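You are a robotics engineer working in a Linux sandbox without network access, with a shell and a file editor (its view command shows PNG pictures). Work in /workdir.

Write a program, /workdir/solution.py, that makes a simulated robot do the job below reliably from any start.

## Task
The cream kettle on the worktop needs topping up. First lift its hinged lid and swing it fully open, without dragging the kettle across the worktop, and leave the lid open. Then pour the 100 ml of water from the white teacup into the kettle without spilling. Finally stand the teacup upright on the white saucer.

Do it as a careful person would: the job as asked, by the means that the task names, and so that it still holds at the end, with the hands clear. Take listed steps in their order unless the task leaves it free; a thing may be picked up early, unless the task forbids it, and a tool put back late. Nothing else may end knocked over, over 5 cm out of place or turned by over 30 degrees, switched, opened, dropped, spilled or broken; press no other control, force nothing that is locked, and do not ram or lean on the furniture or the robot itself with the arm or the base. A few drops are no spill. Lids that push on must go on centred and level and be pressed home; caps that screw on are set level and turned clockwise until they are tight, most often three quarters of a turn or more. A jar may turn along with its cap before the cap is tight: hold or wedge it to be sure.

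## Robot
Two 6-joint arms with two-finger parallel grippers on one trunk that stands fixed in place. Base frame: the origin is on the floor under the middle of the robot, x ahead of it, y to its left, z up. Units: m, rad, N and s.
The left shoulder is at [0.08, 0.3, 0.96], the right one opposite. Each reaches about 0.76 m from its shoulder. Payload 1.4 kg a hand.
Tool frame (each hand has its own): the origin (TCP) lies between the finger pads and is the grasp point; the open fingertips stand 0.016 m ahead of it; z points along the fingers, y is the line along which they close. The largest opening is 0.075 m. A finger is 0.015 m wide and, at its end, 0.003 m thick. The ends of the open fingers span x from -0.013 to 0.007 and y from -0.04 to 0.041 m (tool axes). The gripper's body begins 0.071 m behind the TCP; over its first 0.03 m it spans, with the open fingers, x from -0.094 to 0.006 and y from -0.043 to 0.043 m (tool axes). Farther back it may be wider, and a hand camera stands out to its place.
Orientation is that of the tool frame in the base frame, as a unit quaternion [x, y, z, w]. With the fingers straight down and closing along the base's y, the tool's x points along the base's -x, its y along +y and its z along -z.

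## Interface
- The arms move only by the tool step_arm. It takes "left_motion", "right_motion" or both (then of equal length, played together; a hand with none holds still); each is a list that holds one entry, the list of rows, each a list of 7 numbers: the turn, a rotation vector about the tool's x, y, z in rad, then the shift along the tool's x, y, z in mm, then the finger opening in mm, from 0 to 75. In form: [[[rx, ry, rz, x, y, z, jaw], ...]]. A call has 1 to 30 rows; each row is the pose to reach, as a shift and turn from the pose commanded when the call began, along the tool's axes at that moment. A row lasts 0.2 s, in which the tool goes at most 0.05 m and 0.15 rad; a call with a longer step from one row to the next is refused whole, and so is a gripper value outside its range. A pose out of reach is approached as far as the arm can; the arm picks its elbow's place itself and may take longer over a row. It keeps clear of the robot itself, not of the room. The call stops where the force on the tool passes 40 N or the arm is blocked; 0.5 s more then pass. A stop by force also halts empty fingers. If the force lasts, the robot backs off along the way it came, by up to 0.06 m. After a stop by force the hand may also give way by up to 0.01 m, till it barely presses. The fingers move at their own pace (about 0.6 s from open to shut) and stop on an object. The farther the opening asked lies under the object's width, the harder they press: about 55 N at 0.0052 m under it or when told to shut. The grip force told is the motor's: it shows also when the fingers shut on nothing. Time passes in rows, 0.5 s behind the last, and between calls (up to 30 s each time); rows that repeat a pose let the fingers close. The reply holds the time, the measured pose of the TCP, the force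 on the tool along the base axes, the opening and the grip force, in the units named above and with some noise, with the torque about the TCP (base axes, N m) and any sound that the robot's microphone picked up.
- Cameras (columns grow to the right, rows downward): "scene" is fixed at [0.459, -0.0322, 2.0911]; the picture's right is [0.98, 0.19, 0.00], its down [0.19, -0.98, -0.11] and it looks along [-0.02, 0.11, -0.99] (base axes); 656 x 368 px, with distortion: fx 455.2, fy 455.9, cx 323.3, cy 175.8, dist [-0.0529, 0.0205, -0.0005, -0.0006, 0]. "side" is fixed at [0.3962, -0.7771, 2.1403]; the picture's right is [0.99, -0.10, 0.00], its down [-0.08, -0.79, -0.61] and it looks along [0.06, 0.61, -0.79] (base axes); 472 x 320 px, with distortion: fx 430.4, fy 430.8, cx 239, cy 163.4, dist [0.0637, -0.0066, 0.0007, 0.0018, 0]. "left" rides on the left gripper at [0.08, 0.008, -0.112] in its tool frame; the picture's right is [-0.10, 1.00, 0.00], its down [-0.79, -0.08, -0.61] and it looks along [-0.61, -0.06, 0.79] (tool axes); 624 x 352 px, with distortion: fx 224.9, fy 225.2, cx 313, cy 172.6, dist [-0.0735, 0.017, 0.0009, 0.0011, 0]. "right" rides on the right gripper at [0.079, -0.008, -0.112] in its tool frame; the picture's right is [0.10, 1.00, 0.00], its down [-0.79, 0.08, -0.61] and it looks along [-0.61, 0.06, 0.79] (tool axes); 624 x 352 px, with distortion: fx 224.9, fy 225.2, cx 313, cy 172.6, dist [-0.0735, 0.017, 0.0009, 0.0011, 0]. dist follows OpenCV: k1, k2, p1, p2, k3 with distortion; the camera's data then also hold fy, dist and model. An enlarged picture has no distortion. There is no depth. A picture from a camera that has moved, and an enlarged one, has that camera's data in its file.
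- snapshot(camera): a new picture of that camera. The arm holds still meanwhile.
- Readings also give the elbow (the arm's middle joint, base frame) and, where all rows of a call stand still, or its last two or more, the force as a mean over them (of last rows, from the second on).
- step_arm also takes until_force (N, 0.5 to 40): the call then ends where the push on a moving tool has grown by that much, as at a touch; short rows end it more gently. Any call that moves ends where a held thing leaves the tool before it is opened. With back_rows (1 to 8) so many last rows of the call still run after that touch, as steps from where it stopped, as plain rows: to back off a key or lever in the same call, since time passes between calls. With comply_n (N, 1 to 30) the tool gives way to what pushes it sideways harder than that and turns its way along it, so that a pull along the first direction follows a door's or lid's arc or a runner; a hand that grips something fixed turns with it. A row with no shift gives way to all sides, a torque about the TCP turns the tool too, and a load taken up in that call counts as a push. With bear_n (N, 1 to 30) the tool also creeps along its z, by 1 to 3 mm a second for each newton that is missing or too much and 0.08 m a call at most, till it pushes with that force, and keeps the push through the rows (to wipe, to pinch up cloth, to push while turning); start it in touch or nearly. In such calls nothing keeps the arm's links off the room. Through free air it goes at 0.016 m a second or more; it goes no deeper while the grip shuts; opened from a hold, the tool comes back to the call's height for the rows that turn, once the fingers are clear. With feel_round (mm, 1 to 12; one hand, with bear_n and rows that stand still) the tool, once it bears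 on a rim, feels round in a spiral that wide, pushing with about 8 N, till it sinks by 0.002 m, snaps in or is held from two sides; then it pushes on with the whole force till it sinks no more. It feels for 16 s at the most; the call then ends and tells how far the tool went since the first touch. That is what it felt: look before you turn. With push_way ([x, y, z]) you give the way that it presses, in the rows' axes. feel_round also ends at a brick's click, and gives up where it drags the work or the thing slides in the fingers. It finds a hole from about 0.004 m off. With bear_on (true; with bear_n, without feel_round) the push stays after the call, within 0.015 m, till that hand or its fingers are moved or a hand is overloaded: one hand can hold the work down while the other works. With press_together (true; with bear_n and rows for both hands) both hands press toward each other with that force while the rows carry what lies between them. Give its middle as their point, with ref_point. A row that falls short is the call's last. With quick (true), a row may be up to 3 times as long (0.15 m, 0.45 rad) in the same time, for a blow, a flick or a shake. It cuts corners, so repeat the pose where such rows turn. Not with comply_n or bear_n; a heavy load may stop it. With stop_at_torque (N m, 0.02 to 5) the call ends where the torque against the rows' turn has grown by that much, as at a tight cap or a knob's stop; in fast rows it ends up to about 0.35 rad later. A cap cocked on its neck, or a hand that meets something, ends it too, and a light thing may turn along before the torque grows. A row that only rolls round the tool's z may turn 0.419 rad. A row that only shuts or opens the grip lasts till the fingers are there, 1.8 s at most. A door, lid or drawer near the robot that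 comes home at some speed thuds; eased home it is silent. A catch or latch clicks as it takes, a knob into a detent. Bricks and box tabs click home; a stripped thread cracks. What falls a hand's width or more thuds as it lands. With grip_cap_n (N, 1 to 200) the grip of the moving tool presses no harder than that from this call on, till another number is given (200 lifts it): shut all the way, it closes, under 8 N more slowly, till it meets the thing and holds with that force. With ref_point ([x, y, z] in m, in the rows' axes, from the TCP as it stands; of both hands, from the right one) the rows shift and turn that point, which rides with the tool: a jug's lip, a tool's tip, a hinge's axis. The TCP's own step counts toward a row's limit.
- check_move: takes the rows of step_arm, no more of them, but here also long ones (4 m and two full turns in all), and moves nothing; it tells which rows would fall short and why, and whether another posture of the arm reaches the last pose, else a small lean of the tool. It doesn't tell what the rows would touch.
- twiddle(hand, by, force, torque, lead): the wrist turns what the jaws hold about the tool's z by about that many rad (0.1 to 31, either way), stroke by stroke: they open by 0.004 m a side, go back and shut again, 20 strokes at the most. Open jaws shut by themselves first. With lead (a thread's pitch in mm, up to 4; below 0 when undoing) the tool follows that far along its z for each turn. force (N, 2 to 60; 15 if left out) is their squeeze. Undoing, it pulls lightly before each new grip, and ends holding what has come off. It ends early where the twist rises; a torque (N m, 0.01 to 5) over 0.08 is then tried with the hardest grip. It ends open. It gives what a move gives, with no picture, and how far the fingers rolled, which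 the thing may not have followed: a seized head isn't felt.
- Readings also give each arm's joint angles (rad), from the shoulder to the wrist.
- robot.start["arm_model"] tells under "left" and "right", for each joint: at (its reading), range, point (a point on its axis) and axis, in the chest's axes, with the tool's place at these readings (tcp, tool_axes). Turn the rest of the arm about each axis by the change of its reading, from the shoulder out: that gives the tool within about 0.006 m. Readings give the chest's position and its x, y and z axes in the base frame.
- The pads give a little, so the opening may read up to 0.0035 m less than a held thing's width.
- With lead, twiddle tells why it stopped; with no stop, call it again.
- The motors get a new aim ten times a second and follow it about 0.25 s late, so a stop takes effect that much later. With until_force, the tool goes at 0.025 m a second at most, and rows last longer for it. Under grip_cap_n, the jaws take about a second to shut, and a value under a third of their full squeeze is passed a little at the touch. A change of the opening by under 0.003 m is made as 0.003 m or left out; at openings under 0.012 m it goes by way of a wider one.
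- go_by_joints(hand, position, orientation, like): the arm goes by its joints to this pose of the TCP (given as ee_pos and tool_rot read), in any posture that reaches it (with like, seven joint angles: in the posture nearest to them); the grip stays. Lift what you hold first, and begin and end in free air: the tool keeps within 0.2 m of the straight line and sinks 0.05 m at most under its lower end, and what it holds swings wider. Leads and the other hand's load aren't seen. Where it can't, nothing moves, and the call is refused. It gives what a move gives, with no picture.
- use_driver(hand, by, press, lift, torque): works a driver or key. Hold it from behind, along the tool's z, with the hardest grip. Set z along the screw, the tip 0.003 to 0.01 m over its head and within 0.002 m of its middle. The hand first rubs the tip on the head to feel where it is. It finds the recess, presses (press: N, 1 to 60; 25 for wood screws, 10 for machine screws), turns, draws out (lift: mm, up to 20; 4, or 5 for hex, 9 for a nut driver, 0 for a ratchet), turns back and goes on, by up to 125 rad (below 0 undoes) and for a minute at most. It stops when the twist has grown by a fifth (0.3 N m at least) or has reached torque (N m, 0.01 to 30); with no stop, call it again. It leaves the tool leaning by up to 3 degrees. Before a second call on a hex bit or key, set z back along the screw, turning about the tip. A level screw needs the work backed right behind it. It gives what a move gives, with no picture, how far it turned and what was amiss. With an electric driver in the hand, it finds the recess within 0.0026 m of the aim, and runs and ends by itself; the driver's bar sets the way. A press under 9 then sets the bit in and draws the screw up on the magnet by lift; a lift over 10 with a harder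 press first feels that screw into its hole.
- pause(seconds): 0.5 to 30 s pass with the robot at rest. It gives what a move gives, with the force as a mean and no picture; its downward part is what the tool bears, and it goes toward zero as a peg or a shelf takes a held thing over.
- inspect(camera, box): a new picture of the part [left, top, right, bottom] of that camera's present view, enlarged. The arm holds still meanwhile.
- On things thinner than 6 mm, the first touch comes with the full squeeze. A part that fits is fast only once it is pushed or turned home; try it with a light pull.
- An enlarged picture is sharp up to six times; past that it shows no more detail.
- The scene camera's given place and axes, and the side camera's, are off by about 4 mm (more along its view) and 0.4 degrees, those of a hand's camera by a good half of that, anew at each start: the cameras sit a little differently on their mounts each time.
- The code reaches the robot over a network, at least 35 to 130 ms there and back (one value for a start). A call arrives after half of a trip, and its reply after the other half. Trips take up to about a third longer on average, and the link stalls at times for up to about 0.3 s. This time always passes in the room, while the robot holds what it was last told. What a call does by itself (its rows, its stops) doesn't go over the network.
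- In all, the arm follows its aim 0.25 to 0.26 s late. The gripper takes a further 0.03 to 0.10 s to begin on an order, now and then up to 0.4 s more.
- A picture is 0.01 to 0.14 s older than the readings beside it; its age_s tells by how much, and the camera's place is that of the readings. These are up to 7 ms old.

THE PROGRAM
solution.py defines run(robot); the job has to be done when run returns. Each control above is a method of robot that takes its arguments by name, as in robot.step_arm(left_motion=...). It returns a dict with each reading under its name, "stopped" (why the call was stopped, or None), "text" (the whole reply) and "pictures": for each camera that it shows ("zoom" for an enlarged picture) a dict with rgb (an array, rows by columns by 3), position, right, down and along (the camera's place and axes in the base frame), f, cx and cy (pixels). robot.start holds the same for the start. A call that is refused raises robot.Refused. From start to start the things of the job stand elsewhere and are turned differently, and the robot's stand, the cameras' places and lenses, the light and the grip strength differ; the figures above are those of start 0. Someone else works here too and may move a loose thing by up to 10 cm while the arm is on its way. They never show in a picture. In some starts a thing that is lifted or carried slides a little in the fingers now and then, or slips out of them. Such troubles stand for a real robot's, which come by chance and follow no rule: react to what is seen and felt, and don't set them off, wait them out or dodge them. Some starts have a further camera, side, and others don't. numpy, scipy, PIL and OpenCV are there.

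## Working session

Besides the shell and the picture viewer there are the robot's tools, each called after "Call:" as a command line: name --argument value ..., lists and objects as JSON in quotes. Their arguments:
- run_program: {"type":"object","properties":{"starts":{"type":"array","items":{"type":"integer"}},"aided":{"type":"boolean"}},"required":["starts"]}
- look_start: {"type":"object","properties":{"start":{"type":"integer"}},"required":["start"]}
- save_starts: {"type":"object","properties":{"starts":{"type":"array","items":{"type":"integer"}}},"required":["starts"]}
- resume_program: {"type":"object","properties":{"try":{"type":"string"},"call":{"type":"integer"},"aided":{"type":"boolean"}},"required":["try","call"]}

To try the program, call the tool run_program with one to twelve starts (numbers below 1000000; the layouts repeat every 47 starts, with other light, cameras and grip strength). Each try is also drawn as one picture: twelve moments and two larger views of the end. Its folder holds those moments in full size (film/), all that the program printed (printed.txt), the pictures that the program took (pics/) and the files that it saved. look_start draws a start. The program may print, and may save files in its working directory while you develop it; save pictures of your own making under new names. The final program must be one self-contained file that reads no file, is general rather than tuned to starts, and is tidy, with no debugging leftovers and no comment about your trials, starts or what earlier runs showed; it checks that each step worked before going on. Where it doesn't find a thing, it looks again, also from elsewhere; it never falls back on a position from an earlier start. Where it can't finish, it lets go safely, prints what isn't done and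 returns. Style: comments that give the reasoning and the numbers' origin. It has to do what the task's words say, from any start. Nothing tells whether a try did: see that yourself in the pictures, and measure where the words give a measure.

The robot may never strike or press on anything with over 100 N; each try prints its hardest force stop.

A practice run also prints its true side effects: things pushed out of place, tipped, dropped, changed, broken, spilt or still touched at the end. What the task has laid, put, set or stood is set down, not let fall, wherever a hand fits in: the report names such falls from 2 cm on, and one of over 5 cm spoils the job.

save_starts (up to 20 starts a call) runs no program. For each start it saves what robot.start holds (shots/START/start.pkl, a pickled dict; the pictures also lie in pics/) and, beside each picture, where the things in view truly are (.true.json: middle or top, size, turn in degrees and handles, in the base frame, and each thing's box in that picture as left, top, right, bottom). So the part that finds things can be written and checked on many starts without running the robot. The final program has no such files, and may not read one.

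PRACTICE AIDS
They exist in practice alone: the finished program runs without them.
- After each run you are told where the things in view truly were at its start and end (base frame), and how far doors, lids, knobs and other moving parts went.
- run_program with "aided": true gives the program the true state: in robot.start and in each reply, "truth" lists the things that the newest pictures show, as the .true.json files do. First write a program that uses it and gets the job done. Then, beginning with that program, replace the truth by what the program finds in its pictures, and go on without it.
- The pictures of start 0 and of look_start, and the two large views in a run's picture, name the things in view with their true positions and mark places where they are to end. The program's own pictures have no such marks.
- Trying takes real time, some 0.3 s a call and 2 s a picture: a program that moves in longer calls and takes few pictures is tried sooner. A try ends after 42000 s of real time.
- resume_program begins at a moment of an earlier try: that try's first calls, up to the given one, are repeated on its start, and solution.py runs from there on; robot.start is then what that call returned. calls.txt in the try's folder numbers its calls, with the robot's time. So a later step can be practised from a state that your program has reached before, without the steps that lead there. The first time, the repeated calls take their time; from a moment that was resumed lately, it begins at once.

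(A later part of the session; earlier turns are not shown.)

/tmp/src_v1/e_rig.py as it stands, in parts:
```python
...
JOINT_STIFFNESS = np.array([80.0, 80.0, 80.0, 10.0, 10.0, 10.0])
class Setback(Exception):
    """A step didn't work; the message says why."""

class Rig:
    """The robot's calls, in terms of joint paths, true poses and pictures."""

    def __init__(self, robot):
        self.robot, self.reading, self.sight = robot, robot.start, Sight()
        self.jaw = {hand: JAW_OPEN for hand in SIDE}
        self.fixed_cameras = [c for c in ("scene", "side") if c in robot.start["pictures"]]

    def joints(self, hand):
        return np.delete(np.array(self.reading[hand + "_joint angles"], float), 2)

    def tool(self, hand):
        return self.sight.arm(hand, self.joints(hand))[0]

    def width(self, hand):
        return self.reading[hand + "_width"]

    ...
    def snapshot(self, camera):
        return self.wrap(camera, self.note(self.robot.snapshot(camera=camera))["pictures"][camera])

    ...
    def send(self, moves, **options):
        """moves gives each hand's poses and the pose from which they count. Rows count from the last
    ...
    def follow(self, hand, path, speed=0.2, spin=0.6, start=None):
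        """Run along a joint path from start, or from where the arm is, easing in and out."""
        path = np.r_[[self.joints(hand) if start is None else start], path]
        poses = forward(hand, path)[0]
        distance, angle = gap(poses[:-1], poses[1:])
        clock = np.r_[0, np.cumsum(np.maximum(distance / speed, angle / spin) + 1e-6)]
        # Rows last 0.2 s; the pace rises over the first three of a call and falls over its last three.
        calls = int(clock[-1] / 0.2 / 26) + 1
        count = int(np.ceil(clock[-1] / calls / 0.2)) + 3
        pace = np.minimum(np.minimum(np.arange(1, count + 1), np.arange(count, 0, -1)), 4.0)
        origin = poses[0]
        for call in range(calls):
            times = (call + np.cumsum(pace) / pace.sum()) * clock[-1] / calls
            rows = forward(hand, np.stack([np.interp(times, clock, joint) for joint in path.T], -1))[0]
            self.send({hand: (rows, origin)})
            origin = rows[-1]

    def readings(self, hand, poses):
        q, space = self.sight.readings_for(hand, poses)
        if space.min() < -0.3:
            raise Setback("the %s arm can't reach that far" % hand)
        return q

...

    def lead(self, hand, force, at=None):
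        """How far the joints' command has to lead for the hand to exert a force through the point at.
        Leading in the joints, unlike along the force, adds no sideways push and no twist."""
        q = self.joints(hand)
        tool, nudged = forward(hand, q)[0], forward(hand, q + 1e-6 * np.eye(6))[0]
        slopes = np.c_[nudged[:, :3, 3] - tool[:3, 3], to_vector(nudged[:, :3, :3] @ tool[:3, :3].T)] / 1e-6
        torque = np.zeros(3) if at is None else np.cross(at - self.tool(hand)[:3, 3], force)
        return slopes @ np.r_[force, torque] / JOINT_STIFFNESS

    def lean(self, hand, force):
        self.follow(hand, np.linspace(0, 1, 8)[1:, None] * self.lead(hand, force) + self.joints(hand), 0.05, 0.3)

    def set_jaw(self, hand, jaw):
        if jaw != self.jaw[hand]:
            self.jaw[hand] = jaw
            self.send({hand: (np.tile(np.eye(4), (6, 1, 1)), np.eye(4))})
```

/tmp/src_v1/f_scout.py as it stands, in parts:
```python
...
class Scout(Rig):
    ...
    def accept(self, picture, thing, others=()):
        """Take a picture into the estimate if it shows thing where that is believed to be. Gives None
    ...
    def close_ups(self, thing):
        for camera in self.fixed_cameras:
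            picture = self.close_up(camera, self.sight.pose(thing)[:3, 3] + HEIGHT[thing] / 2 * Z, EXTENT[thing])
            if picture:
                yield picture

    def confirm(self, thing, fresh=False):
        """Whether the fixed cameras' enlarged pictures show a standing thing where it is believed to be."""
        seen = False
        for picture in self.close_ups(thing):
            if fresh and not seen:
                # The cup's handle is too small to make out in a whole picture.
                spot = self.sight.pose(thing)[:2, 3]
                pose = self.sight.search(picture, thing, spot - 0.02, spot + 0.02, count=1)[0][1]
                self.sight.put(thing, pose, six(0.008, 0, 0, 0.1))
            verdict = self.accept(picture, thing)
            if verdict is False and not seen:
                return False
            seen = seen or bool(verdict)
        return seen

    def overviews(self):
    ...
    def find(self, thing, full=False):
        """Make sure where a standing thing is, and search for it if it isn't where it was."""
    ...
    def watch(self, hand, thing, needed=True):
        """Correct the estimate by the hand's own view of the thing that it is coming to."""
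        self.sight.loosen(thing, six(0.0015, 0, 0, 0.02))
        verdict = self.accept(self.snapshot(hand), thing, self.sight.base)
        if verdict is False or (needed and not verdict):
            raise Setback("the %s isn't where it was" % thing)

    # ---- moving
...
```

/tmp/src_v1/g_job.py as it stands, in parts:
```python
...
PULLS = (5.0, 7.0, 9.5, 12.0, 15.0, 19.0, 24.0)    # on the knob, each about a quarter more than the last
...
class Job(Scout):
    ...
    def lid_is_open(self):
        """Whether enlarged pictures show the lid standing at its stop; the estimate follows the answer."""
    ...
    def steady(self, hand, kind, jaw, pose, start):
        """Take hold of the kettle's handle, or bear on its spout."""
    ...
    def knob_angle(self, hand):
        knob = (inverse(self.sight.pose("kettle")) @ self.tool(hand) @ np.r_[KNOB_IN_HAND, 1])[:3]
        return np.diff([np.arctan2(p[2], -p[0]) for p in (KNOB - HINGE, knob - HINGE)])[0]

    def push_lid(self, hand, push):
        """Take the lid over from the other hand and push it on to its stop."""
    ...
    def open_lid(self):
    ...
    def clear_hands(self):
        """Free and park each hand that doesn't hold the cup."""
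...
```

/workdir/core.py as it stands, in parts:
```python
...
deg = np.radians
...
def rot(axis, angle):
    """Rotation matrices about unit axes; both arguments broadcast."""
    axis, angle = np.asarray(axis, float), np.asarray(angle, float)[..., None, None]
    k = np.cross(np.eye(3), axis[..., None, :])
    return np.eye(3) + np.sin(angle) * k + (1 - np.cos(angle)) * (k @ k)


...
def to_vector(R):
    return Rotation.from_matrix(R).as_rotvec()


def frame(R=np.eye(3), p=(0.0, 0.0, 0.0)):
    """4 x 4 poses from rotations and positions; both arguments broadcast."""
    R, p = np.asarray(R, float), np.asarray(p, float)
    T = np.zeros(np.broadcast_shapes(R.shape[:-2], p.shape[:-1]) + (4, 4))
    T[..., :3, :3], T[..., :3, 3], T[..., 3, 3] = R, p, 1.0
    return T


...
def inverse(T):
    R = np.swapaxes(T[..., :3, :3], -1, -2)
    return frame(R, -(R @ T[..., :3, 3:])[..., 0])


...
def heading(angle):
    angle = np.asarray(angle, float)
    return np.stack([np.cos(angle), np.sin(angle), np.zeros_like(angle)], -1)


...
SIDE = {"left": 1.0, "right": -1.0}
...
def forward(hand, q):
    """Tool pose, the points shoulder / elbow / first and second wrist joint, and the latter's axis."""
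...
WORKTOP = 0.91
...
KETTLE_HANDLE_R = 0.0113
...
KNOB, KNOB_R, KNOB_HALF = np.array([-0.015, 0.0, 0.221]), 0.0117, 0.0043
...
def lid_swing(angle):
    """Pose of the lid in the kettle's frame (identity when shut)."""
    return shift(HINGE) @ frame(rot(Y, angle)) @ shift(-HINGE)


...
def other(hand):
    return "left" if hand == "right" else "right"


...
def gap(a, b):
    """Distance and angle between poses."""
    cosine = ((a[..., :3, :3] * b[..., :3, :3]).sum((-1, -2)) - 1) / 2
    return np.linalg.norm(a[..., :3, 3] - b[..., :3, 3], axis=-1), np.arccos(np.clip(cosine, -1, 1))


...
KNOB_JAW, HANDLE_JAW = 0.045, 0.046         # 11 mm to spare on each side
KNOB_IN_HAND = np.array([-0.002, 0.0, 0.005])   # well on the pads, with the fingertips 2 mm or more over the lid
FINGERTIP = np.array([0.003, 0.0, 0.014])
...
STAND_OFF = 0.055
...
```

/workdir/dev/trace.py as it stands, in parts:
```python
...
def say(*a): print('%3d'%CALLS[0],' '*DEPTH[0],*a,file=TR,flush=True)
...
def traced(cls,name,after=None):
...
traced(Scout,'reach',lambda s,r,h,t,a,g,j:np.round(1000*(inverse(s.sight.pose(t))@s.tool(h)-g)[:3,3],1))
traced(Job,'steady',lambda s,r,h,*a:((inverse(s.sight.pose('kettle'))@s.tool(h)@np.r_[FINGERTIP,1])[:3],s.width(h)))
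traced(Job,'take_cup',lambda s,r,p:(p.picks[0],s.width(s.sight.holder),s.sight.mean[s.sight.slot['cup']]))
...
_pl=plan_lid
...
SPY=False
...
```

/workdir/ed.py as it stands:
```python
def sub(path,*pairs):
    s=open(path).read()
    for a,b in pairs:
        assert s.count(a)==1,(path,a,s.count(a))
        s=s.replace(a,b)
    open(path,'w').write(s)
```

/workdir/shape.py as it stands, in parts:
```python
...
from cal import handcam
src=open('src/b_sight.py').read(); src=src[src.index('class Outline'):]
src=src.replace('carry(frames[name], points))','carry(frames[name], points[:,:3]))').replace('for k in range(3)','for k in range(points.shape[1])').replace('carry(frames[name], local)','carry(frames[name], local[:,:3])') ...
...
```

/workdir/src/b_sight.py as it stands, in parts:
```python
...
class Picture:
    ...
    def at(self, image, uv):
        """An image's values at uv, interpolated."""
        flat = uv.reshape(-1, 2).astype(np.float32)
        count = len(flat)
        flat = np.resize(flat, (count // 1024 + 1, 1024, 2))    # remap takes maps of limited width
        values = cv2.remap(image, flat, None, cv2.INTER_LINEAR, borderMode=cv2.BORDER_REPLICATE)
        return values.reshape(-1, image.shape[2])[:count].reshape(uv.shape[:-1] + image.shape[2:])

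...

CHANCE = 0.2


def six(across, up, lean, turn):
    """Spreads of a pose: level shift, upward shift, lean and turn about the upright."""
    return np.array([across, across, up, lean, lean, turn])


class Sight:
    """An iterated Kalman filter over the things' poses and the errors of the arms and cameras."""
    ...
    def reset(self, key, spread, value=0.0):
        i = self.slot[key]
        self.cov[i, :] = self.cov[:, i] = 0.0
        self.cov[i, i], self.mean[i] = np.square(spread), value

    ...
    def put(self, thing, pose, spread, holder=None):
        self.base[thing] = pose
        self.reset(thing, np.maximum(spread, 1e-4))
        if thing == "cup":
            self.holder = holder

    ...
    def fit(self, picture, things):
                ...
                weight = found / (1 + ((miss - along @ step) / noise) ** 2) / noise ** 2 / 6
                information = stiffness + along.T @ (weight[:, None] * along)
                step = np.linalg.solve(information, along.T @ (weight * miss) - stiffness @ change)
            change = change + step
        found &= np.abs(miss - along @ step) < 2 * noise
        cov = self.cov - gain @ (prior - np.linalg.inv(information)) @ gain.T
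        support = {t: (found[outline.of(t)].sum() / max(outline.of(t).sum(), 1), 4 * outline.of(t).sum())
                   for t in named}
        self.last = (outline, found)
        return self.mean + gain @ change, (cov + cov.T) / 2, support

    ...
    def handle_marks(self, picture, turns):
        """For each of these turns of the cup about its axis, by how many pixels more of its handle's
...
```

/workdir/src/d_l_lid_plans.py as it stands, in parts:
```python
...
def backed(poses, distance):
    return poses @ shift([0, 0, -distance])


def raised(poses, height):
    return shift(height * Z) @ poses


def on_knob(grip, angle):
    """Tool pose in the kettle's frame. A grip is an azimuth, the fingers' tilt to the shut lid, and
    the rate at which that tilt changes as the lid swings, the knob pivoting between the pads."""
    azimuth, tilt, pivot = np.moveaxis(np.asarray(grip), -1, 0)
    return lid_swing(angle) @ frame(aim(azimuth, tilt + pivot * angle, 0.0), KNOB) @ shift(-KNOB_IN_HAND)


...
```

```bash
cd /workdir && cat src/g_job.py
```

```text
# ---------------------------------------------------------------------------- the job

PULLS = (5.0, 7.0, 9.5, 12.0, 15.0, 19.0, 24.0)    # on the knob, each about a quarter more than the last
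CUP_WEIGHT = 1.8        # between empty and full, by how far the arm sags


class Job(Scout):

    def __init__(self, robot):
        super().__init__(robot)
        self.grip = self.taken_from = None      # how and where the held cup was picked up
        self.fit_to_pour = self.poured = False
        self.pours = (None, None)               # a pose of the kettle, and each grip's cost of pouring there

    # ---- the lid

    def lid_is_open(self):
        """Whether enlarged pictures show the lid standing at its stop; the estimate follows the answer."""
        self.sight.reset("lid", deg(2), LID_OPEN)
        self.sight.loosen("kettle", six(0.003, 0, 0, 0.04))
        found = np.array([self.sight.fit(picture, ["kettle"])[2]["lid"] for picture in self.close_ups("kettle")])
        is_open = len(found) > 0 and found[:, 0] @ found[:, 1] > SUPPORT["lid"] * max(found[:, 1].sum(), LEAST_OUTLINE)
        self.sight.reset("lid", deg(1.5), LID_OPEN if is_open else deg(1.5))
        return is_open

    def steady(self, hand, kind, jaw, pose, start):
        """Take hold of the kettle's handle, or bear on its spout."""
        if kind == "handle":
            self.reach(hand, "kettle", start, pose, jaw)
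            self.set_jaw(hand, 0.0)
            if abs(self.width(hand) - 2 * KETTLE_HANDLE_R) > 0.007:
                raise Setback("the fingers missed the kettle's handle")
        else:
            self.reach(hand, "kettle", start, raised(pose, 0.004), jaw)
            self.way_out[hand] = self.way_out[hand][:2] + (4.0 * Z,)
            self.lean(hand, -4.0 * Z)
            if (self.tool(hand) @ np.r_[FINGERTIP, 1])[2] < WORKTOP + SPOUT_TOP[2] - 0.01:
                raise Setback("the fingers slid off the spout")

    def check_knob(self, hand):
        if abs(self.width(hand) - 2 * KNOB_R) > 0.007:
            raise Setback("the knob isn't in the fingers")

    def unlatch(self, hand, hold):
        """Pull ever harder, and press with the other hand meanwhile, until the knob stays up. The soft
        arm stores the pull like a spring, so each is brief and taken back before the lid can fly far."""
        kettle, height = self.sight.pose("kettle"), self.tool(hand)[2, 3]
        self.lean(hand, 2.0 * Z)
        for force in PULLS:
            # Leaning toward the spout takes off some of the tipping that a hand at the handle can't.
            forward_share = 0.0 if hold == "spout" else 0.15
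            leads = {hand: self.lead(hand, (force - 2.0) * (Z - forward_share * kettle[:3, 0]))}
            if hold == "spout":
                leads[other(hand)] = self.lead(other(hand), -0.6 * force * Z)
            elif hold == "handle":
                leads[other(hand)] = self.lead(other(hand), -0.8 * force * Z, kettle[:3, 3])
            count = int(max(np.abs(lead).sum() for lead in leads.values()) / 0.14) + 1
            ramp = np.linspace(0, 1, count + 1)[1:]
            shapes = {hand: np.r_[0, ramp, 1, 1 - ramp, 0], other(hand): np.r_[ramp, 1, 1, 1, 1 - ramp]}
            self.send({h: (forward(h, self.joints(h) + shapes[h][:, None] * lead)[0], forward(h, self.joints(h))[0])
                       for h, lead in leads.items()})
            self.check_knob(hand)
            # Pads and links give under 3 mm while the catch holds.
            if self.tool(hand)[2, 3] - height > 0.005:
                return self.lean(hand, -2.0 * Z)
        raise Setback("the lid's catch didn't give")

    def swing(self, hand, poses, start, end, measured):
        """Take the lid from the angle start to end with the tool poses that poses(angle) gives in the
        kettle's frame. The arm trails by a few degrees, so it goes on until measured() is there."""
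        kettle, before = self.sight.pose("kettle"), -np.inf
        for aim_at in end + deg([3, 6, 9, 12]):
            path = self.readings(hand, kettle @ np.array([poses(a) for a in np.linspace(start, aim_at, 16)]))
            self.follow(hand, path[1:], 0.03, 0.35, start=path[0])
            start, angle = aim_at, measured()
            if angle > end or angle < before + deg(1):
                break
            before = angle
        self.sight.reset("lid", deg(2), min(angle, LID_OPEN))

    def knob_angle(self, hand):
        knob = (inverse(self.sight.pose("kettle")) @ self.tool(hand) @ np.r_[KNOB_IN_HAND, 1])[:3]
        return np.diff([np.arctan2(p[2], -p[0]) for p in (KNOB - HINGE, knob - HINGE)])[0]

    def push_lid(self, hand, push):
        """Take the lid over from the other hand and push it on to its stop."""
        start = self.sight.lid - deg(4)
        self.reach(hand, "kettle", backed(under_lid(push, start), STAND_OFF), under_lid(push, start), 0.0)
        self.park(other(hand))
        angles = np.linspace(start, LID_OPEN + deg(12), 60)
        places = (self.sight.pose("kettle") @ np.array([under_lid(push, a) for a in angles]))[:, :3, 3]
        self.swing(hand, lambda a: under_lid(push, a), start, LID_OPEN,
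                   lambda: angles[np.linalg.norm(places - self.tool(hand)[:3, 3], axis=1).argmin()])
        self.way_out[hand] = (0.0, 0.01 * Z - 0.045 * self.sight.pose("kettle")[:3, 0], None)

    def open_lid(self):
        if self.lid_is_open():
            return
        self.find("kettle")
        plan = plan_lid(self.sight, self.edge) or plan_lid(self.sight, self.edge, steadied=False)
        if not plan:
            raise Setback("no arm can swing the lid where the kettle stands")
        hand, grip = plan["hand"], plan["grip"]
        if plan["hold"]:
            self.steady(other(hand), *plan["hold"])
        shut = self.sight.lid
        pose = on_knob(grip, shut)
        self.reach(hand, "kettle", raised(backed(pose, STAND_OFF), 0.008), pose, KNOB_JAW)
        self.set_jaw(hand, 0.0)
        self.check_knob(hand)
        self.unlatch(hand, plan["hold"] and plan["hold"][0])
        self.swing(hand, lambda a: on_knob(grip, a), shut, plan["reach"], lambda: self.knob_angle(hand))
        self.check_knob(hand)
        lid = self.sight.pose("kettle") @ lid_swing(self.sight.lid)
        self.way_out[hand] = (KNOB_JAW, 0.008 * lid[:3, 2] - STAND_OFF * self.tool(hand)[:3, 2], None)
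        if plan["push"] is not None:
            self.leave(other(hand))
            self.push_lid(other(hand), plan["push"])
        self.clear_hands()
        if not self.lid_is_open():
            raise Setback("the lid didn't stay open")

    # ---- handling the cup

    def holds_cup(self):
        hand = self.sight.holder
        return hand is not None and self.width(hand) > self.grip.width[0]

    def cup(self):
        return self.sight.frames({hand: self.joints(hand) for hand in SIDE})["cup"]

    def watch_held(self, target=None, needed=False):
        """Measure how the cup sits in the fingers, where it may slide, and where the target is."""
        hand = self.sight.holder
        if not self.holds_cup():
            raise Setback("the cup slipped out of the fingers")
        # The load bends the wrist by up to 2 degrees more than its readings tell.
        self.sight.loosen((hand, "play"), deg([0.1, 0.2, 0.3, 0.8, 0.3, 0.3]))
        picture = self.snapshot(hand)
        for slide in (1, 3, 6):
            self.sight.loosen("cup", slide * six(0.001, 0.001, 0.02, 0.02))
            if self.accept(picture, "cup") is not False:
                break
        else:
            raise Setback("the cup isn't seen in the fingers")
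        if target:
            self.sight.loosen(target, six(0.0015, 0, 0, 0.02))
            verdict = self.accept(picture, target, self.sight.base)
            if verdict is False or (verdict is None and needed and not self.confirm(target)):
                raise Setback("the %s isn't where it was" % target)

    def take_cup(self, plan):
        if not plan.picks:
            raise Setback("no arm can take the cup where it stands")
        _, hand, kind, place, self.fit_to_pour = plan.picks[0]
        self.grip, turn = CUP_GRIPS[kind], frame(rot(Z, TURNS[place]))
        self.reach(hand, "cup", turn @ self.grip.start, turn @ self.grip.tool, self.grip.jaw)
        self.taken_from = self.sight.pose("cup")
        self.set_jaw(hand, 0.0)
        if not self.grip.width[0] < self.width(hand) < self.grip.width[1]:
            raise Setback("the fingers missed the cup")
        self.sight.put("cup", inverse(self.tool(hand)) @ self.taken_from, six(0.002, 0.002, 0.03, 0.05), hand)
        self.lean(hand, CUP_WEIGHT * Z)
        for height in (0.02, LIFT):
            self.settle(hand, raised(self.taken_from, height) @ inverse(self.sight.pose("cup")), within=0.005, tries=2)
            self.watch_held()
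        self.way_out[hand] = None

    def put_cup(self, plan):
        """Stand the held cup at the plan's best place."""
        hand = self.sight.holder
        stands = plan.set_downs(hand, self.grip, self.sight.pose("cup"), self.cup())
        if not len(stands):
            raise Setback("the %s arm has nowhere to put the cup" % hand)
        on_saucer = np.allclose(stands[0][:3, 3], well(self.sight), atol=0.005)
        target = "saucer" if on_saucer else None

        def tool_at(height):
            stand = frame(stands[0][:3, :3], well(self.sight)) if on_saucer else stands[0]
            return raised(stand, height) @ inverse(self.sight.pose("cup"))

        self.travel(hand, lambda: tool_at(LIFT), lambda needed: self.watch_held(target, needed))
        self.settle(hand, tool_at(0.018), within=0.003)
        self.watch_held(target)
        self.settle(hand, tool_at(0.005), within=0.002)
        self.lower_and_release(hand, tool_at(0.0)[2, 3])

    def lower_and_release(self, hand, height):
        """Hand the weight over in small steps until the cup sinks no more. The force reading is too
        rough to feel it; in free air a step sinks the hand by 3 mm or more."""
        for _ in range(10):
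            before = self.tool(hand)[2, 3]
            self.lean(hand, -0.6 * Z)
            now = self.tool(hand)[2, 3]
            if before - now < 0.0012 and now < height + 0.006:
                break
        cup = self.cup()
        away = self.tool(hand)[:3, :3] @ (inverse(self.grip.tool) @ self.grip.start)[:3, 3]
        self.way_out[hand] = (self.grip.jaw, away + 0.005 * Z, None)
        foot = np.r_[cup[:2, 3], WORKTOP + WELL_FLOOR * (np.linalg.norm((cup[:3, 3] - well(self.sight))[:2]) < WELL_R)]
        self.sight.put("cup", frame(rot(Z, np.arctan2(cup[1, 0], cup[0, 0])), foot), six(0.004, 0, 0, 0.06))
        self.park(hand)

    # ---- pouring and serving

    def pour_costs(self):
        kettle = self.sight.pose("kettle")
        if self.pours[0] is None or np.dot(gap(kettle, self.pours[0]), [1, 0.1]) > 0.012:
            costs = {}
            for hand in SIDE:
                room = Room(self.sight, hand, self.edge, PARK[other(hand)])
                room.poses.pop("cup", None)
                costs.update({(hand, k): plan_pour(room, inverse(grip.tool))[0] for k, grip in enumerate(POURING_GRIPS)})
            self.pours = (kettle, costs)
        return self.pours[1]

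    def plan_pour(self, hand):
        ways = plan_pour(self.room(hand), self.sight.pose("cup"))[1]
        if ways is None:
            self.fit_to_pour = False
            raise Setback("the arm can't pour with the cup held like this")
        return ways

    def tip_cup(self):
        hand = self.sight.holder
        ways = self.plan_pour(hand)

        def tool_at(way):
            return pouring(self.sight.pose("kettle"), way) @ inverse(self.sight.pose("cup"))

        self.travel(hand, lambda: tool_at(ways[0]), lambda needed: self.watch_held("kettle", needed))
        self.watch_held("kettle", True)
        self.settle(hand, tool_at(ways[0]), within=0.004)
        path = self.readings(hand, tool_at(np.concatenate([np.linspace(a, b, 6)[1:] for a, b in zip(ways, ways[1:])])))
        upright = self.joints(hand)
        # In one brisk sweep: a thin, slow stream clings to the cup and runs off its foot.
        self.follow(hand, path, speed=0.15, spin=0.6)
        self.watch_held()
        self.settle(hand, tool_at(ways[-1]), within=0.01, tries=2)
        self.note(self.robot.pause(seconds=2.0))
        self.poured = self.cup()[2, 2] < np.cos(deg(86))
        self.follow(hand, np.r_[path[-2::-1], [upright]], speed=0.1, spin=0.5)
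        if not self.poured:
            raise Setback("the cup didn't tip far enough")

    def pour(self):
        for _ in range(5):
            if self.poured:
                return
            self.find("kettle")
            if not self.sight.holder:
                self.find("saucer")
                self.find("cup", full=True)
            plan = CupPlan(self.sight, self.edge, self.taken_from if self.sight.holder else self.cup(), self.pour_costs())
            if not self.sight.holder:
                self.take_cup(plan)
            if self.fit_to_pour:
                self.tip_cup()
            else:
                self.put_cup(plan)
        raise Setback("the cup didn't get into a grip to pour from")

    def serve(self):
        for _ in range(5):
            self.find("saucer")
            if not self.sight.holder:
                self.find("cup")
                # The saucer's well leaves the cup's foot 10 mm of play.
                if np.linalg.norm((self.cup()[:3, 3] - well(self.sight))[:2]) < 0.012:
                    return
            plan = CupPlan(self.sight, self.edge, self.taken_from if self.sight.holder else self.cup())
            if not self.sight.holder:
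                self.take_cup(plan)
            self.put_cup(plan)
        raise Setback("the cup didn't get onto the saucer")

    # ---- after a setback

    def clear_hands(self):
        """Free and park each hand that doesn't hold the cup."""
        hand = self.sight.holder
        if hand and not self.holds_cup():
            cup = self.cup()
            self.sight.put("cup", standing(*cup[:2, 3], np.arctan2(cup[1, 0], cup[0, 0])), six(0.01, 0, 0, 0.2))
            self.way_out[hand] = self.way_out[hand] or (self.grip.jaw, 0.02 * Z, None)
        # The hand on the knob goes first, while the other still steadies the kettle.
        free = sorted((hand for hand in SIDE if hand != self.sight.holder), key=lambda h: -self.tool(h)[2, 3])
        for hand in free:
            self.leave(hand)
        for hand in free if self.edge else ():
            self.park(hand)

    def give_up(self):
        if self.holds_cup():
            self.put_cup(CupPlan(self.sight, self.edge, self.taken_from))
        self.clear_hands()


def attempt(robot, action):
    """Whether an action went through."""
    try:
        action()
        return True
    except (Setback, robot.Refused) as trouble:
        print("Setback:", trouble)
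        return False


def run(robot):
    job = Job(robot)
    steps = [("finding the things", job.survey), ("opening the lid", job.open_lid),
             ("pouring the water", job.pour), ("standing the cup on the saucer", job.serve),
             ("leaving the lid open", job.open_lid)]
    for index, (_, step) in enumerate(steps):
        for _ in range(6):
            if attempt(robot, step):
                break
            attempt(robot, job.clear_hands)
        else:
            any(attempt(robot, job.give_up) for _ in range(3))
            print("Not done:", ", ".join(name for name, _ in steps[index:]))
            return
    print("Done: the lid is open, the water is in the kettle and the cup stands on the saucer.")
```

```bash
cd /workdir && tail -n 22 dev/trace.py; cat dev/spy.py; cat t_lid.py; cat all.sh; cat show.py; cat ed.py
```

```text
traced(Job,'put_cup',lambda s,r,p:_p(s.cup()))
traced(Job,'lid_is_open',lambda s,r:r)
traced(Job,'swing',lambda s,r,h,p,a,b,m:np.degrees(m()))
for n in ('survey','open_lid','unlatch','push_lid','pour','tip_cup','serve','lower_and_release','clear_hands','give_up'): traced(Job,n)
_ck=Job.check_knob
def _c(s,h):
    say('knob w',s.width(h),'angle %.1f'%np.degrees(s.knob_angle(h)),(inverse(s.sight.pose('kettle'))@s.tool(h))[:3,3],(inverse(s.sight.pose('kettle'))@s.tool(other(h)))[:3,3])
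    if 'truth' in s.robot.start and SPY: s.robot.snapshot(camera='scene'); T={t['name']:t for t in s.robot.last['truth']}; say('   true',[(T[n].get('now'),T[n].get('pivot'),T[n].get('tilt'),T[n].get('yaw')) for n in ('kettle lid','kettle') if n in T])
    _ck(s,h)
Job.check_knob=_c
_lean=Rig.lean
def _l(s,h,f): a=s.tool(h); _lean(s,h,f); say('lean',h,f,np.round(1000*(s.tool(h)-a)[:3,3],1))
Rig.lean=_l
_pl=plan_lid
def plan_lid(*a,**k):
    p=_pl(*a,**k); say('plan',p and ('%.1f'%p['worth'],p['hand'],p['grip']*[57.3,57.3,1],'%.0f'%np.degrees(p['reach']),p['hold'] and (p['hold'][0],p['hold'][2][:3,2]),p['push'])); return p
SPY=False
_run=run
def run(robot):
    try: (experiment if 'experiment' in globals() else _run)(Counting(robot))
    except Setback as e: print('SETBACK',e)
    finally: pickle.dump(LOG,open('log.pkl','wb')); pickle.dump(STATES,open('states.pkl','wb'))
SPY=True
from lib import *
from tab import truth
import time,sys
def world(s):
    S=Sight(); F=truth_frames(s)
    for t in PARTS: S.put(t,F[t],six(0,0,0,0))
    T=truth(s%47); edge=T['dishwasher power button']['centre'][0]-0.02 if 'dishwasher power button' in T else 0.4
    return S,edge
def ang(R):
    z=R[:3,2]; az=np.arctan2(z[1],z[0]); ti=np.arccos(-z[2]); r=aim(az,ti,0).T@R[:3,:3]
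    return np.round(np.degrees([az,ti,np.arctan2(r[1,0],r[0,0])])).astype(int).tolist()
if __name__=='__main__':
  for s in [int(a) for a in sys.argv[1:]] or range(47):
    S,edge=world(s); K=S.pose('kettle'); t=time.time(); p=plan_unlatching(S,edge); w=plan_swing(S,edge)
    print('%2d'%s,np.round(K[:2,3],2),'%4.0f'%np.degrees(np.arctan2(K[1,0],K[0,0])),'%.1fs'%(time.time()-t),end=' ')
    print('NONE' if p is None else (p[0][0],np.round(p[1][:2]*57.3).astype(int).tolist(),p[2].name,ang(p[3]),round(float(p[3][0,3]),3)),end=' | ')
    print('NONE' if w is None else (w[0][0],np.round(w[1]*[57.3,57.3,100]).astype(int).tolist(),round(np.degrees(w[2])),'' if w[3] is None else np.round(w[3]*[57.3,57.3,57.3,1e3,1e3]).astype(int).tolist()))
export OMP_NUM_THREADS=1 OPENBLAS_NUM_THREADS=1
(python $1 $(seq 0 2 46) > /tmp/a.txt 2>&1 & python $1 $(seq 1 2 46) > /tmp/b.txt 2>&1; wait); cat /tmp/a.txt /tmp/b.txt | sort -n
"""show.py RUN i j k ... : pictures of the log with the outline as fitted from the logged state."""
import sys,pickle,cv2,numpy as np
import core as S
from mont import mont
def load(run): return pickle.load(open(f'runs/{run}/log.pkl','rb'))
def restore(e):
    s=S.Sight(); m,c,b,h,sa=e['state']; s.mean,s.cov,s.base,s.holder,s.seen_at=m.copy(),c.copy(),dict(b),h,dict(sa)
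    d=dict(e['pic']); d['rgb']=cv2.imdecode(d['rgb'],1)
    return s,S.Picture(e['cam'],d,e['joints'],e['jaws']),d['rgb']
def draw(s,P,rgb,things=None,fit=True,scale=1):
    things=things or list(s.base)
    im=cv2.resize(rgb,None,fx=scale,fy=scale,interpolation=cv2.INTER_CUBIC)
    x=s.fit(P,things)[0] if fit else s.mean
    fr=s.frames(P.joints,x); cam=s.camera(P,x)
    o=S.Outline(P,cam,fr,[p for t in things for p in S.PARTS[t]],s.robot_parts(P))
    if len(o.local):
        for u in P.pixels(cam,o.points(fr))[0]: cv2.circle(im,tuple(np.round((u+.5)*scale-.5).astype(int).tolist()),1,(255,0,0),-1)
    return im
if __name__=='__main__':
    L=load(sys.argv[1]); ids=[int(a) for a in sys.argv[2:] if not a.startswith('-')]
    ims=[]
    for i in ids:
        s,P,rgb=restore(L[i]); ims.append(rgb if '-raw' in sys.argv else draw(s,P,rgb,fit='-nofit' not in sys.argv))
    mont(ims,2 if len(ids)<=6 else 3,'/tmp/m.png',ids)
def sub(path,*pairs):
    s=open(path).read()
    for a,b in pairs:
        assert s.count(a)==1,(path,a,s.count(a))
        s=s.replace(a,b)
    open(path,'w').write(s)
```

```bash
cd /workdir && cat > /tmp/e.py <<'EOF'
from ed import sub
sub('src/e_rig.py',
('''    def lead(self, hand, force, at=None):
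        """How far the joints' command has to lead for the hand to exert a force through the point at.
        Leading in the joints, unlike along the force, adds no sideways push and no twist."""
''','''    def lead(self, hand, force=(0, 0, 0), at=(0, 0, 0), torque=(0, 0, 0)):
        """How far the joints' command has to lead for the hand to exert a torque, and a force at a point
        of its tool frame. Leading in the joints, unlike along the force, adds no sideways push."""
'''),
('''        torque = np.zeros(3) if at is None else np.cross(at - self.tool(hand)[:3, 3], force)
        return slopes @ np.r_[force, torque] / JOINT_STIFFNESS
''','''        return slopes @ np.r_[force, torque + np.cross(tool[:3, :3] @ at, force)] / JOINT_STIFFNESS
'''),
('''    def readings(self, hand, poses):
''','''    def play(self, keys):
        """Take both hands as fast as rows allow through joint commands; the first are the present ones."""
        poses = {hand: forward(hand, q)[0] for hand, q in keys.items()}
        distance, angle = np.max([gap(p[:-1], p[1:]) for p in poses.values()], 0)
        clock = np.r_[0, np.cumsum(np.maximum(distance / 0.045, angle / 0.135) // 1 + 1)]
        times = np.arange(1, clock[-1] + 1)
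        self.send({hand: (forward(hand, timed(q, clock, times))[0], poses[hand][0]) for hand, q in keys.items()})

    def readings(self, hand, poses):
'''),
('''forward(hand, np.stack([np.interp(times, clock, joint) for joint in path.T], -1))[0]''','''forward(hand, timed(path, clock, times))[0]'''),
('''class Rig:
''','''def timed(path, clock, times):
    return np.stack([np.interp(times, clock, joint) for joint in np.transpose(path)], -1)


class Rig:
'''))
sub('src/f_scout.py',
('''        seen = False
        for picture in self.close_ups(thing):
            if fresh and not seen:
                # The cup's handle is too small to make out in a whole picture.
''','''        seen = []
        for picture in self.close_ups(thing):
            if fresh and not seen:
                # A whole picture gives the place only roughly.
'''),
('''            seen = seen or bool(verdict)
        return seen
''','''            seen += [picture] * bool(verdict)
        if thing == "cup" and seen and self.face_handle(seen, 10):
            for picture in seen:
                self.accept(picture, thing)
        return len(seen) > 0

    def face_handle(self, pictures, margin):
        """A fit can't find the cup's thin handle from far off, so try it all the way round. Turns the
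        estimate, and says so, if so many more pixels of the handle's outline show elsewhere."""
        turns = deg(np.arange(0, 360, 2))
        marks = sum(self.sight.handle_marks(picture, turns) for picture in pictures)
        elsewhere = marks.max() > marks[[-1, 0, 1]].max() + margin
        if elsewhere:
            self.sight.put("cup", self.sight.pose("cup") @ frame(rot(Z, turns[marks.argmax()])), six(0.003, 0, 0, 0.03))
        return elsewhere
'''),
('''        verdict = self.accept(self.snapshot(hand), thing, self.sight.base)
        if verdict is False or (needed and not verdict):
            raise Setback("the %s isn't where it was" % thing)
''','''        picture = self.snapshot(hand)
        verdict = self.accept(picture, thing, self.sight.base)
        if verdict is False or (needed and not verdict):
            raise Setback("the %s isn't where it was" % thing)
        if thing == "cup" and verdict and self.face_handle([picture], 25):
            raise Setback("the cup isn't turned as it was")
'''))
s=open('src/g_job.py').read()
a=s.index('    def steady(self'); b=s.index('    def swing(self')
s=s[:a]+'''    def hold_kettle(self, hand, hold, pose, start):
        """Take hold of the kettle's handle, or bear on its spout."""
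        if hold is ON_HANDLE:
            self.reach(hand, "kettle", start, pose, hold.jaw)
            self.set_jaw(hand, 0.0)
            if abs(self.width(hand) - 2 * KETTLE_HANDLE_R) > 0.007:
                raise Setback("the fingers missed the kettle's handle")
        else:
            self.reach(hand, "kettle", start, raised(pose, 0.004), hold.jaw)
        self.way_out[hand] = self.way_out[hand][:2] + (RESTING * Z,)
        self.lean(hand, -RESTING * Z)
        if (self.tool(hand) @ np.r_[hold.point, 1])[2] < WORKTOP + (pose @ np.r_[hold.point, 1])[2] - 0.01:
            raise Setback("the fingers slid off the kettle's " + hold.name)

    def take_knob(self, hand, grip):
        def pose():
            return on_knob(grip, self.sight.lid)

        self.reach(hand, "kettle", raised(backed(pose(), STAND_OFF), 0.008), pose(), KNOB_JAW)
        self.set_jaw(hand, 0.0)
        self.check_knob(hand)

    def check_knob(self, hand):
        if abs(self.width(hand) - 2 * KNOB_R) > 0.007:
            raise Setback("the knob isn't in the fingers")

    def unlatch(self):
        """Pull and twist the knob ever harder, and press with the other hand meanwhile, until the knob
        stays up. The soft arm stores the pull like a spring, so each is brief and taken back at once."""
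        self.find("kettle")
        plan = plan_unlatching(self.sight, self.edge)
        if not plan:
            raise Setback("the arms can't both get to the kettle where it stands")
        hand, grip, hold, pose, start = plan
        holder = other(hand)
        self.hold_kettle(holder, hold, pose, start)
        self.take_knob(hand, grip)

        kettle, shut, rest = self.sight.pose("kettle")[:3, :3], self.tool(hand), {h: self.joints(h) for h in SIDE}
        # The pads pass on a twist only across the line along which they close.
        axis = kettle @ heading(grip[0])
        pull, twist = self.lead(hand, Z, KNOB_IN_HAND), self.lead(hand, torque=TWIST * np.sin(grip[0]) * axis)
        press = self.lead(holder, kettle @ hold.force, hold.point)
        resting = rest[holder] + self.lead(holder, -RESTING * Z)
        last = rest[hand]
        self.unlatched = True
        for force in PULLS:
            # The twist is renewed as far as the knob has slipped round, but not so far that it slips out.
            slip = np.clip(to_vector(self.tool(hand)[:3, :3] @ shut[:3, :3].T) @ axis, -deg(10), deg(10))
            base = self.readings(hand, frame(rot(axis, slip) @ shut[:3, :3], shut[:3, 3]))
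            taut, hard = base + twist + 3.0 * pull, base + capped(twist + force * pull)
            down = rest[holder] + capped(max(force, 8.0) * press)
            # The arm takes three rows to build up the whole force.
            self.play({hand: [last, taut] + 4 * [hard] + [taut, taut], holder: [resting] + 6 * [down] + [resting]})
            last = taut
            self.check_knob(hand)
            # Pads and links give about 1 mm while the catch holds.
            if self.tool(hand)[2, 3] - shut[2, 3] > 0.0035:
                break
        self.play({hand: np.linspace(last, base + pull, 4), holder: 4 * [resting]})
        self.clear_hands()

'''+s[b:]
a=s.index('    def open_lid(self'); b=s.index('    # ---- handling the cup')
s=s[:a]+'''    def open_lid(self):
        if self.lid_is_open():
            return
        if not self.unlatched:
            self.unlatch()
        self.sight.reset("lid", deg(1.5), deg(2))       # the freed lid rests on its catch at 3 degrees
        self.find("kettle")
        plan = plan_swing(self.sight, self.edge)
        if not plan:
            raise Setback("no arm can swing the lid where the kettle stands")
        hand, grip, reach, push = plan
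        self.take_knob(hand, grip)

        def swing(start, end, beyond):
            self.swing(hand, lambda angle: on_knob(grip, angle), start, end, lambda: self.knob_angle(hand), beyond)
            self.check_knob(hand)

        # A first short way pulls with about 3 N if the catch still holds, far less than the kettle weighs.
        shut = self.sight.lid
        swing(shut, deg(18), [0])
        if self.sight.lid < deg(9.5):
            self.unlatched = False
            swing(deg(18), shut, [0])
            raise Setback("the lid's catch still holds")
        swing(deg(18), reach, [3, 6, 9, 12])
        lid = self.sight.pose("kettle") @ lid_swing(self.sight.lid)
        self.way_out[hand] = (KNOB_JAW, 0.008 * lid[:3, 2] - STAND_OFF * self.tool(hand)[:3, 2], None)
        if push is not None:
            self.push_lid(other(hand), push)
        self.clear_hands()
        if not self.lid_is_open():
            raise Setback("the lid didn't stay open")

'''+s[b:]
open('src/g_job.py','w').write(s)
sub('src/g_job.py',
('''PULLS = (5.0, 7.0, 9.5, 12.0, 15.0, 19.0, 24.0)    # on the knob, each about a quarter more than the last
''','''PULLS = 6.0 * 1.12 ** np.arange(13)     # on the knob; in small steps, since what is left over flings the lid
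TWIST = 0.6             # N m; about what the pads hold
RESTING = 4.0           # on the kettle between pulls
'''),
('''class Job(Scout):
''','''def capped(lead):
    """The robot takes a joint that trails by 0.5 rad for blocked, and ends the call."""
    return lead * min(1.0, 0.44 / np.abs(lead).max())


class Job(Scout):
'''),
("self.fit_to_pour = self.poured = False","self.unlatched = self.fit_to_pour = self.poured = False"),
('''    def swing(self, hand, poses, start, end, measured):''','''    def swing(self, hand, poses, start, end, measured, beyond=(3, 6, 9, 12)):'''),
('''kettle's frame. The arm trails by a few degrees, so it goes on until measured() is there."""''','''kettle's frame. The arm trails, so it aims so many degrees beyond until measured() is there."""'''),
("end + deg([3, 6, 9, 12]):","end + deg(beyond):"),
("        def swing(start, end, beyond):\n            self.swing(hand, lambda angle: on_knob(grip, angle), start, end, lambda: self.knob_angle(hand), beyond)","        def swing(start, end, **how):\n            self.swing(hand, lambda angle: on_knob(grip, angle), start, end, lambda: self.knob_angle(hand), **how)"),
("swing(shut, deg(18), [0])","swing(shut, deg(18), beyond=[0])"),("swing(deg(18), shut, [0])","swing(deg(18), shut, beyond=[0])"),("swing(deg(18), reach, [3, 6, 9, 12])","swing(deg(18), reach)"),
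('''        def pose():
            return on_knob(grip, self.sight.lid)

        self.reach(hand, "kettle", raised(backed(pose(), STAND_OFF), 0.008), pose(), KNOB_JAW)
''','''        pose = on_knob(grip, self.sight.lid)
        self.reach(hand, "kettle", raised(backed(pose, STAND_OFF), 0.008), pose, KNOB_JAW)
'''))
sub('src/b_sight.py',("        self.last = (outline, found)\n",""),("CHANCE = 0.2\n","CHANCE = 0.2        # the agreement that an outline finds where there is nothing but grain\n"))
sub('dev/trace.py',
("traced(Job,'steady',lambda s,r,h,*a:((inverse(s.sight.pose('kettle'))@s.tool(h)@np.r_[FINGERTIP,1])[:3],s.width(h)))","traced(Job,'hold_kettle',lambda s,r,h,hold,*a:((inverse(s.sight.pose('kettle'))@s.tool(h)@np.r_[hold.point,1])[:3],s.width(h)))"),
("traced(Job,'swing',lambda s,r,h,p,a,b,m:np.degrees(m()))","traced(Job,'swing',lambda s,r,h,p,a,b,m:'%.1f'%np.degrees(m()))"),
('''_pl=plan_lid
def plan_lid(*a,**k):
    p=_pl(*a,**k); say('plan',p and ('%.1f'%p['worth'],p['hand'],p['grip']*[57.3,57.3,1],'%.0f'%np.degrees(p['reach']),p['hold'] and (p['hold'][0],p['hold'][2][:3,2]),p['push'])); return p
''','''_pu=plan_unlatching; _ps=plan_swing
def plan_unlatching(*a):
    p=_pu(*a); say('plan',p and (p[0],np.round(p[1]*[57.3,57.3,1]),p[2].name,p[3][:3,2])); return p
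def plan_swing(*a):
    p=_ps(*a); say('plan',p and (p[0],p[1]*[57.3,57.3,1],'%.0f'%np.degrees(p[2]),p[3])); return p
_hm=Sight.handle_marks
def _h(s,P,t):
    m=_hm(s,P,t); i=m.argmax(); far=np.abs((t-t[i]+np.pi)%(2*np.pi)-np.pi)>0.35
    say('marks',P.idx,P.camera,'now %.0f best %.0f at %.0f other %.0f'%(m[[-1,0,1]].max(),m[i],np.degrees(t[i]),m[far].max())); return m
Sight.handle_marks=_h
'''),
("    say('knob w',s.width(h),'angle %.1f'%np.degrees(s.knob_angle(h)),(inverse(s.sight.pose('kettle'))@s.tool(h))[:3,3],(inverse(s.sight.pose('kettle'))@s.tool(other(h)))[:3,3])\n    if 'truth' in s.robot.start and SPY: s.robot.snapshot(camera='scene'); T={t['name']:t for t in s.robot.last['truth']}; say('   true',[(T[n].get('now'),T[n].get('pivot'),T[n].get('tilt'),T[n].get('yaw')) for n in ('kettle lid','kettle') if n in T])\n",
"""    K=inverse(s.sight.pose('kettle')); ex=''
    if 'truth' in s.robot.start and SPY: s.robot.snapshot(camera='scene'); T={t['name']:t for t in s.robot.last['truth']}; l,k=T.get('kettle lid',{}),T.get('kettle',{}); ex='TRUE lid %s piv %s tilt %s yaw %s'%(l.get('now'),l.get('pivot'),k.get('tilt'),k.get('yaw'))
    say('knob w%.0f'%(1000*s.width(h)),'a%.1f'%np.degrees(s.knob_angle(h)),*[np.round(1000*(K@s.tool(x))[:3,3]).astype(int) for x in (h,other(h))],'roll %.0f'%np.degrees(np.arcsin(s.tool(h)[2,1])),ex)
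"""))
EOF
python /tmp/e.py && sh mk.sh trace spy && echo ok
```

```text
ok
```

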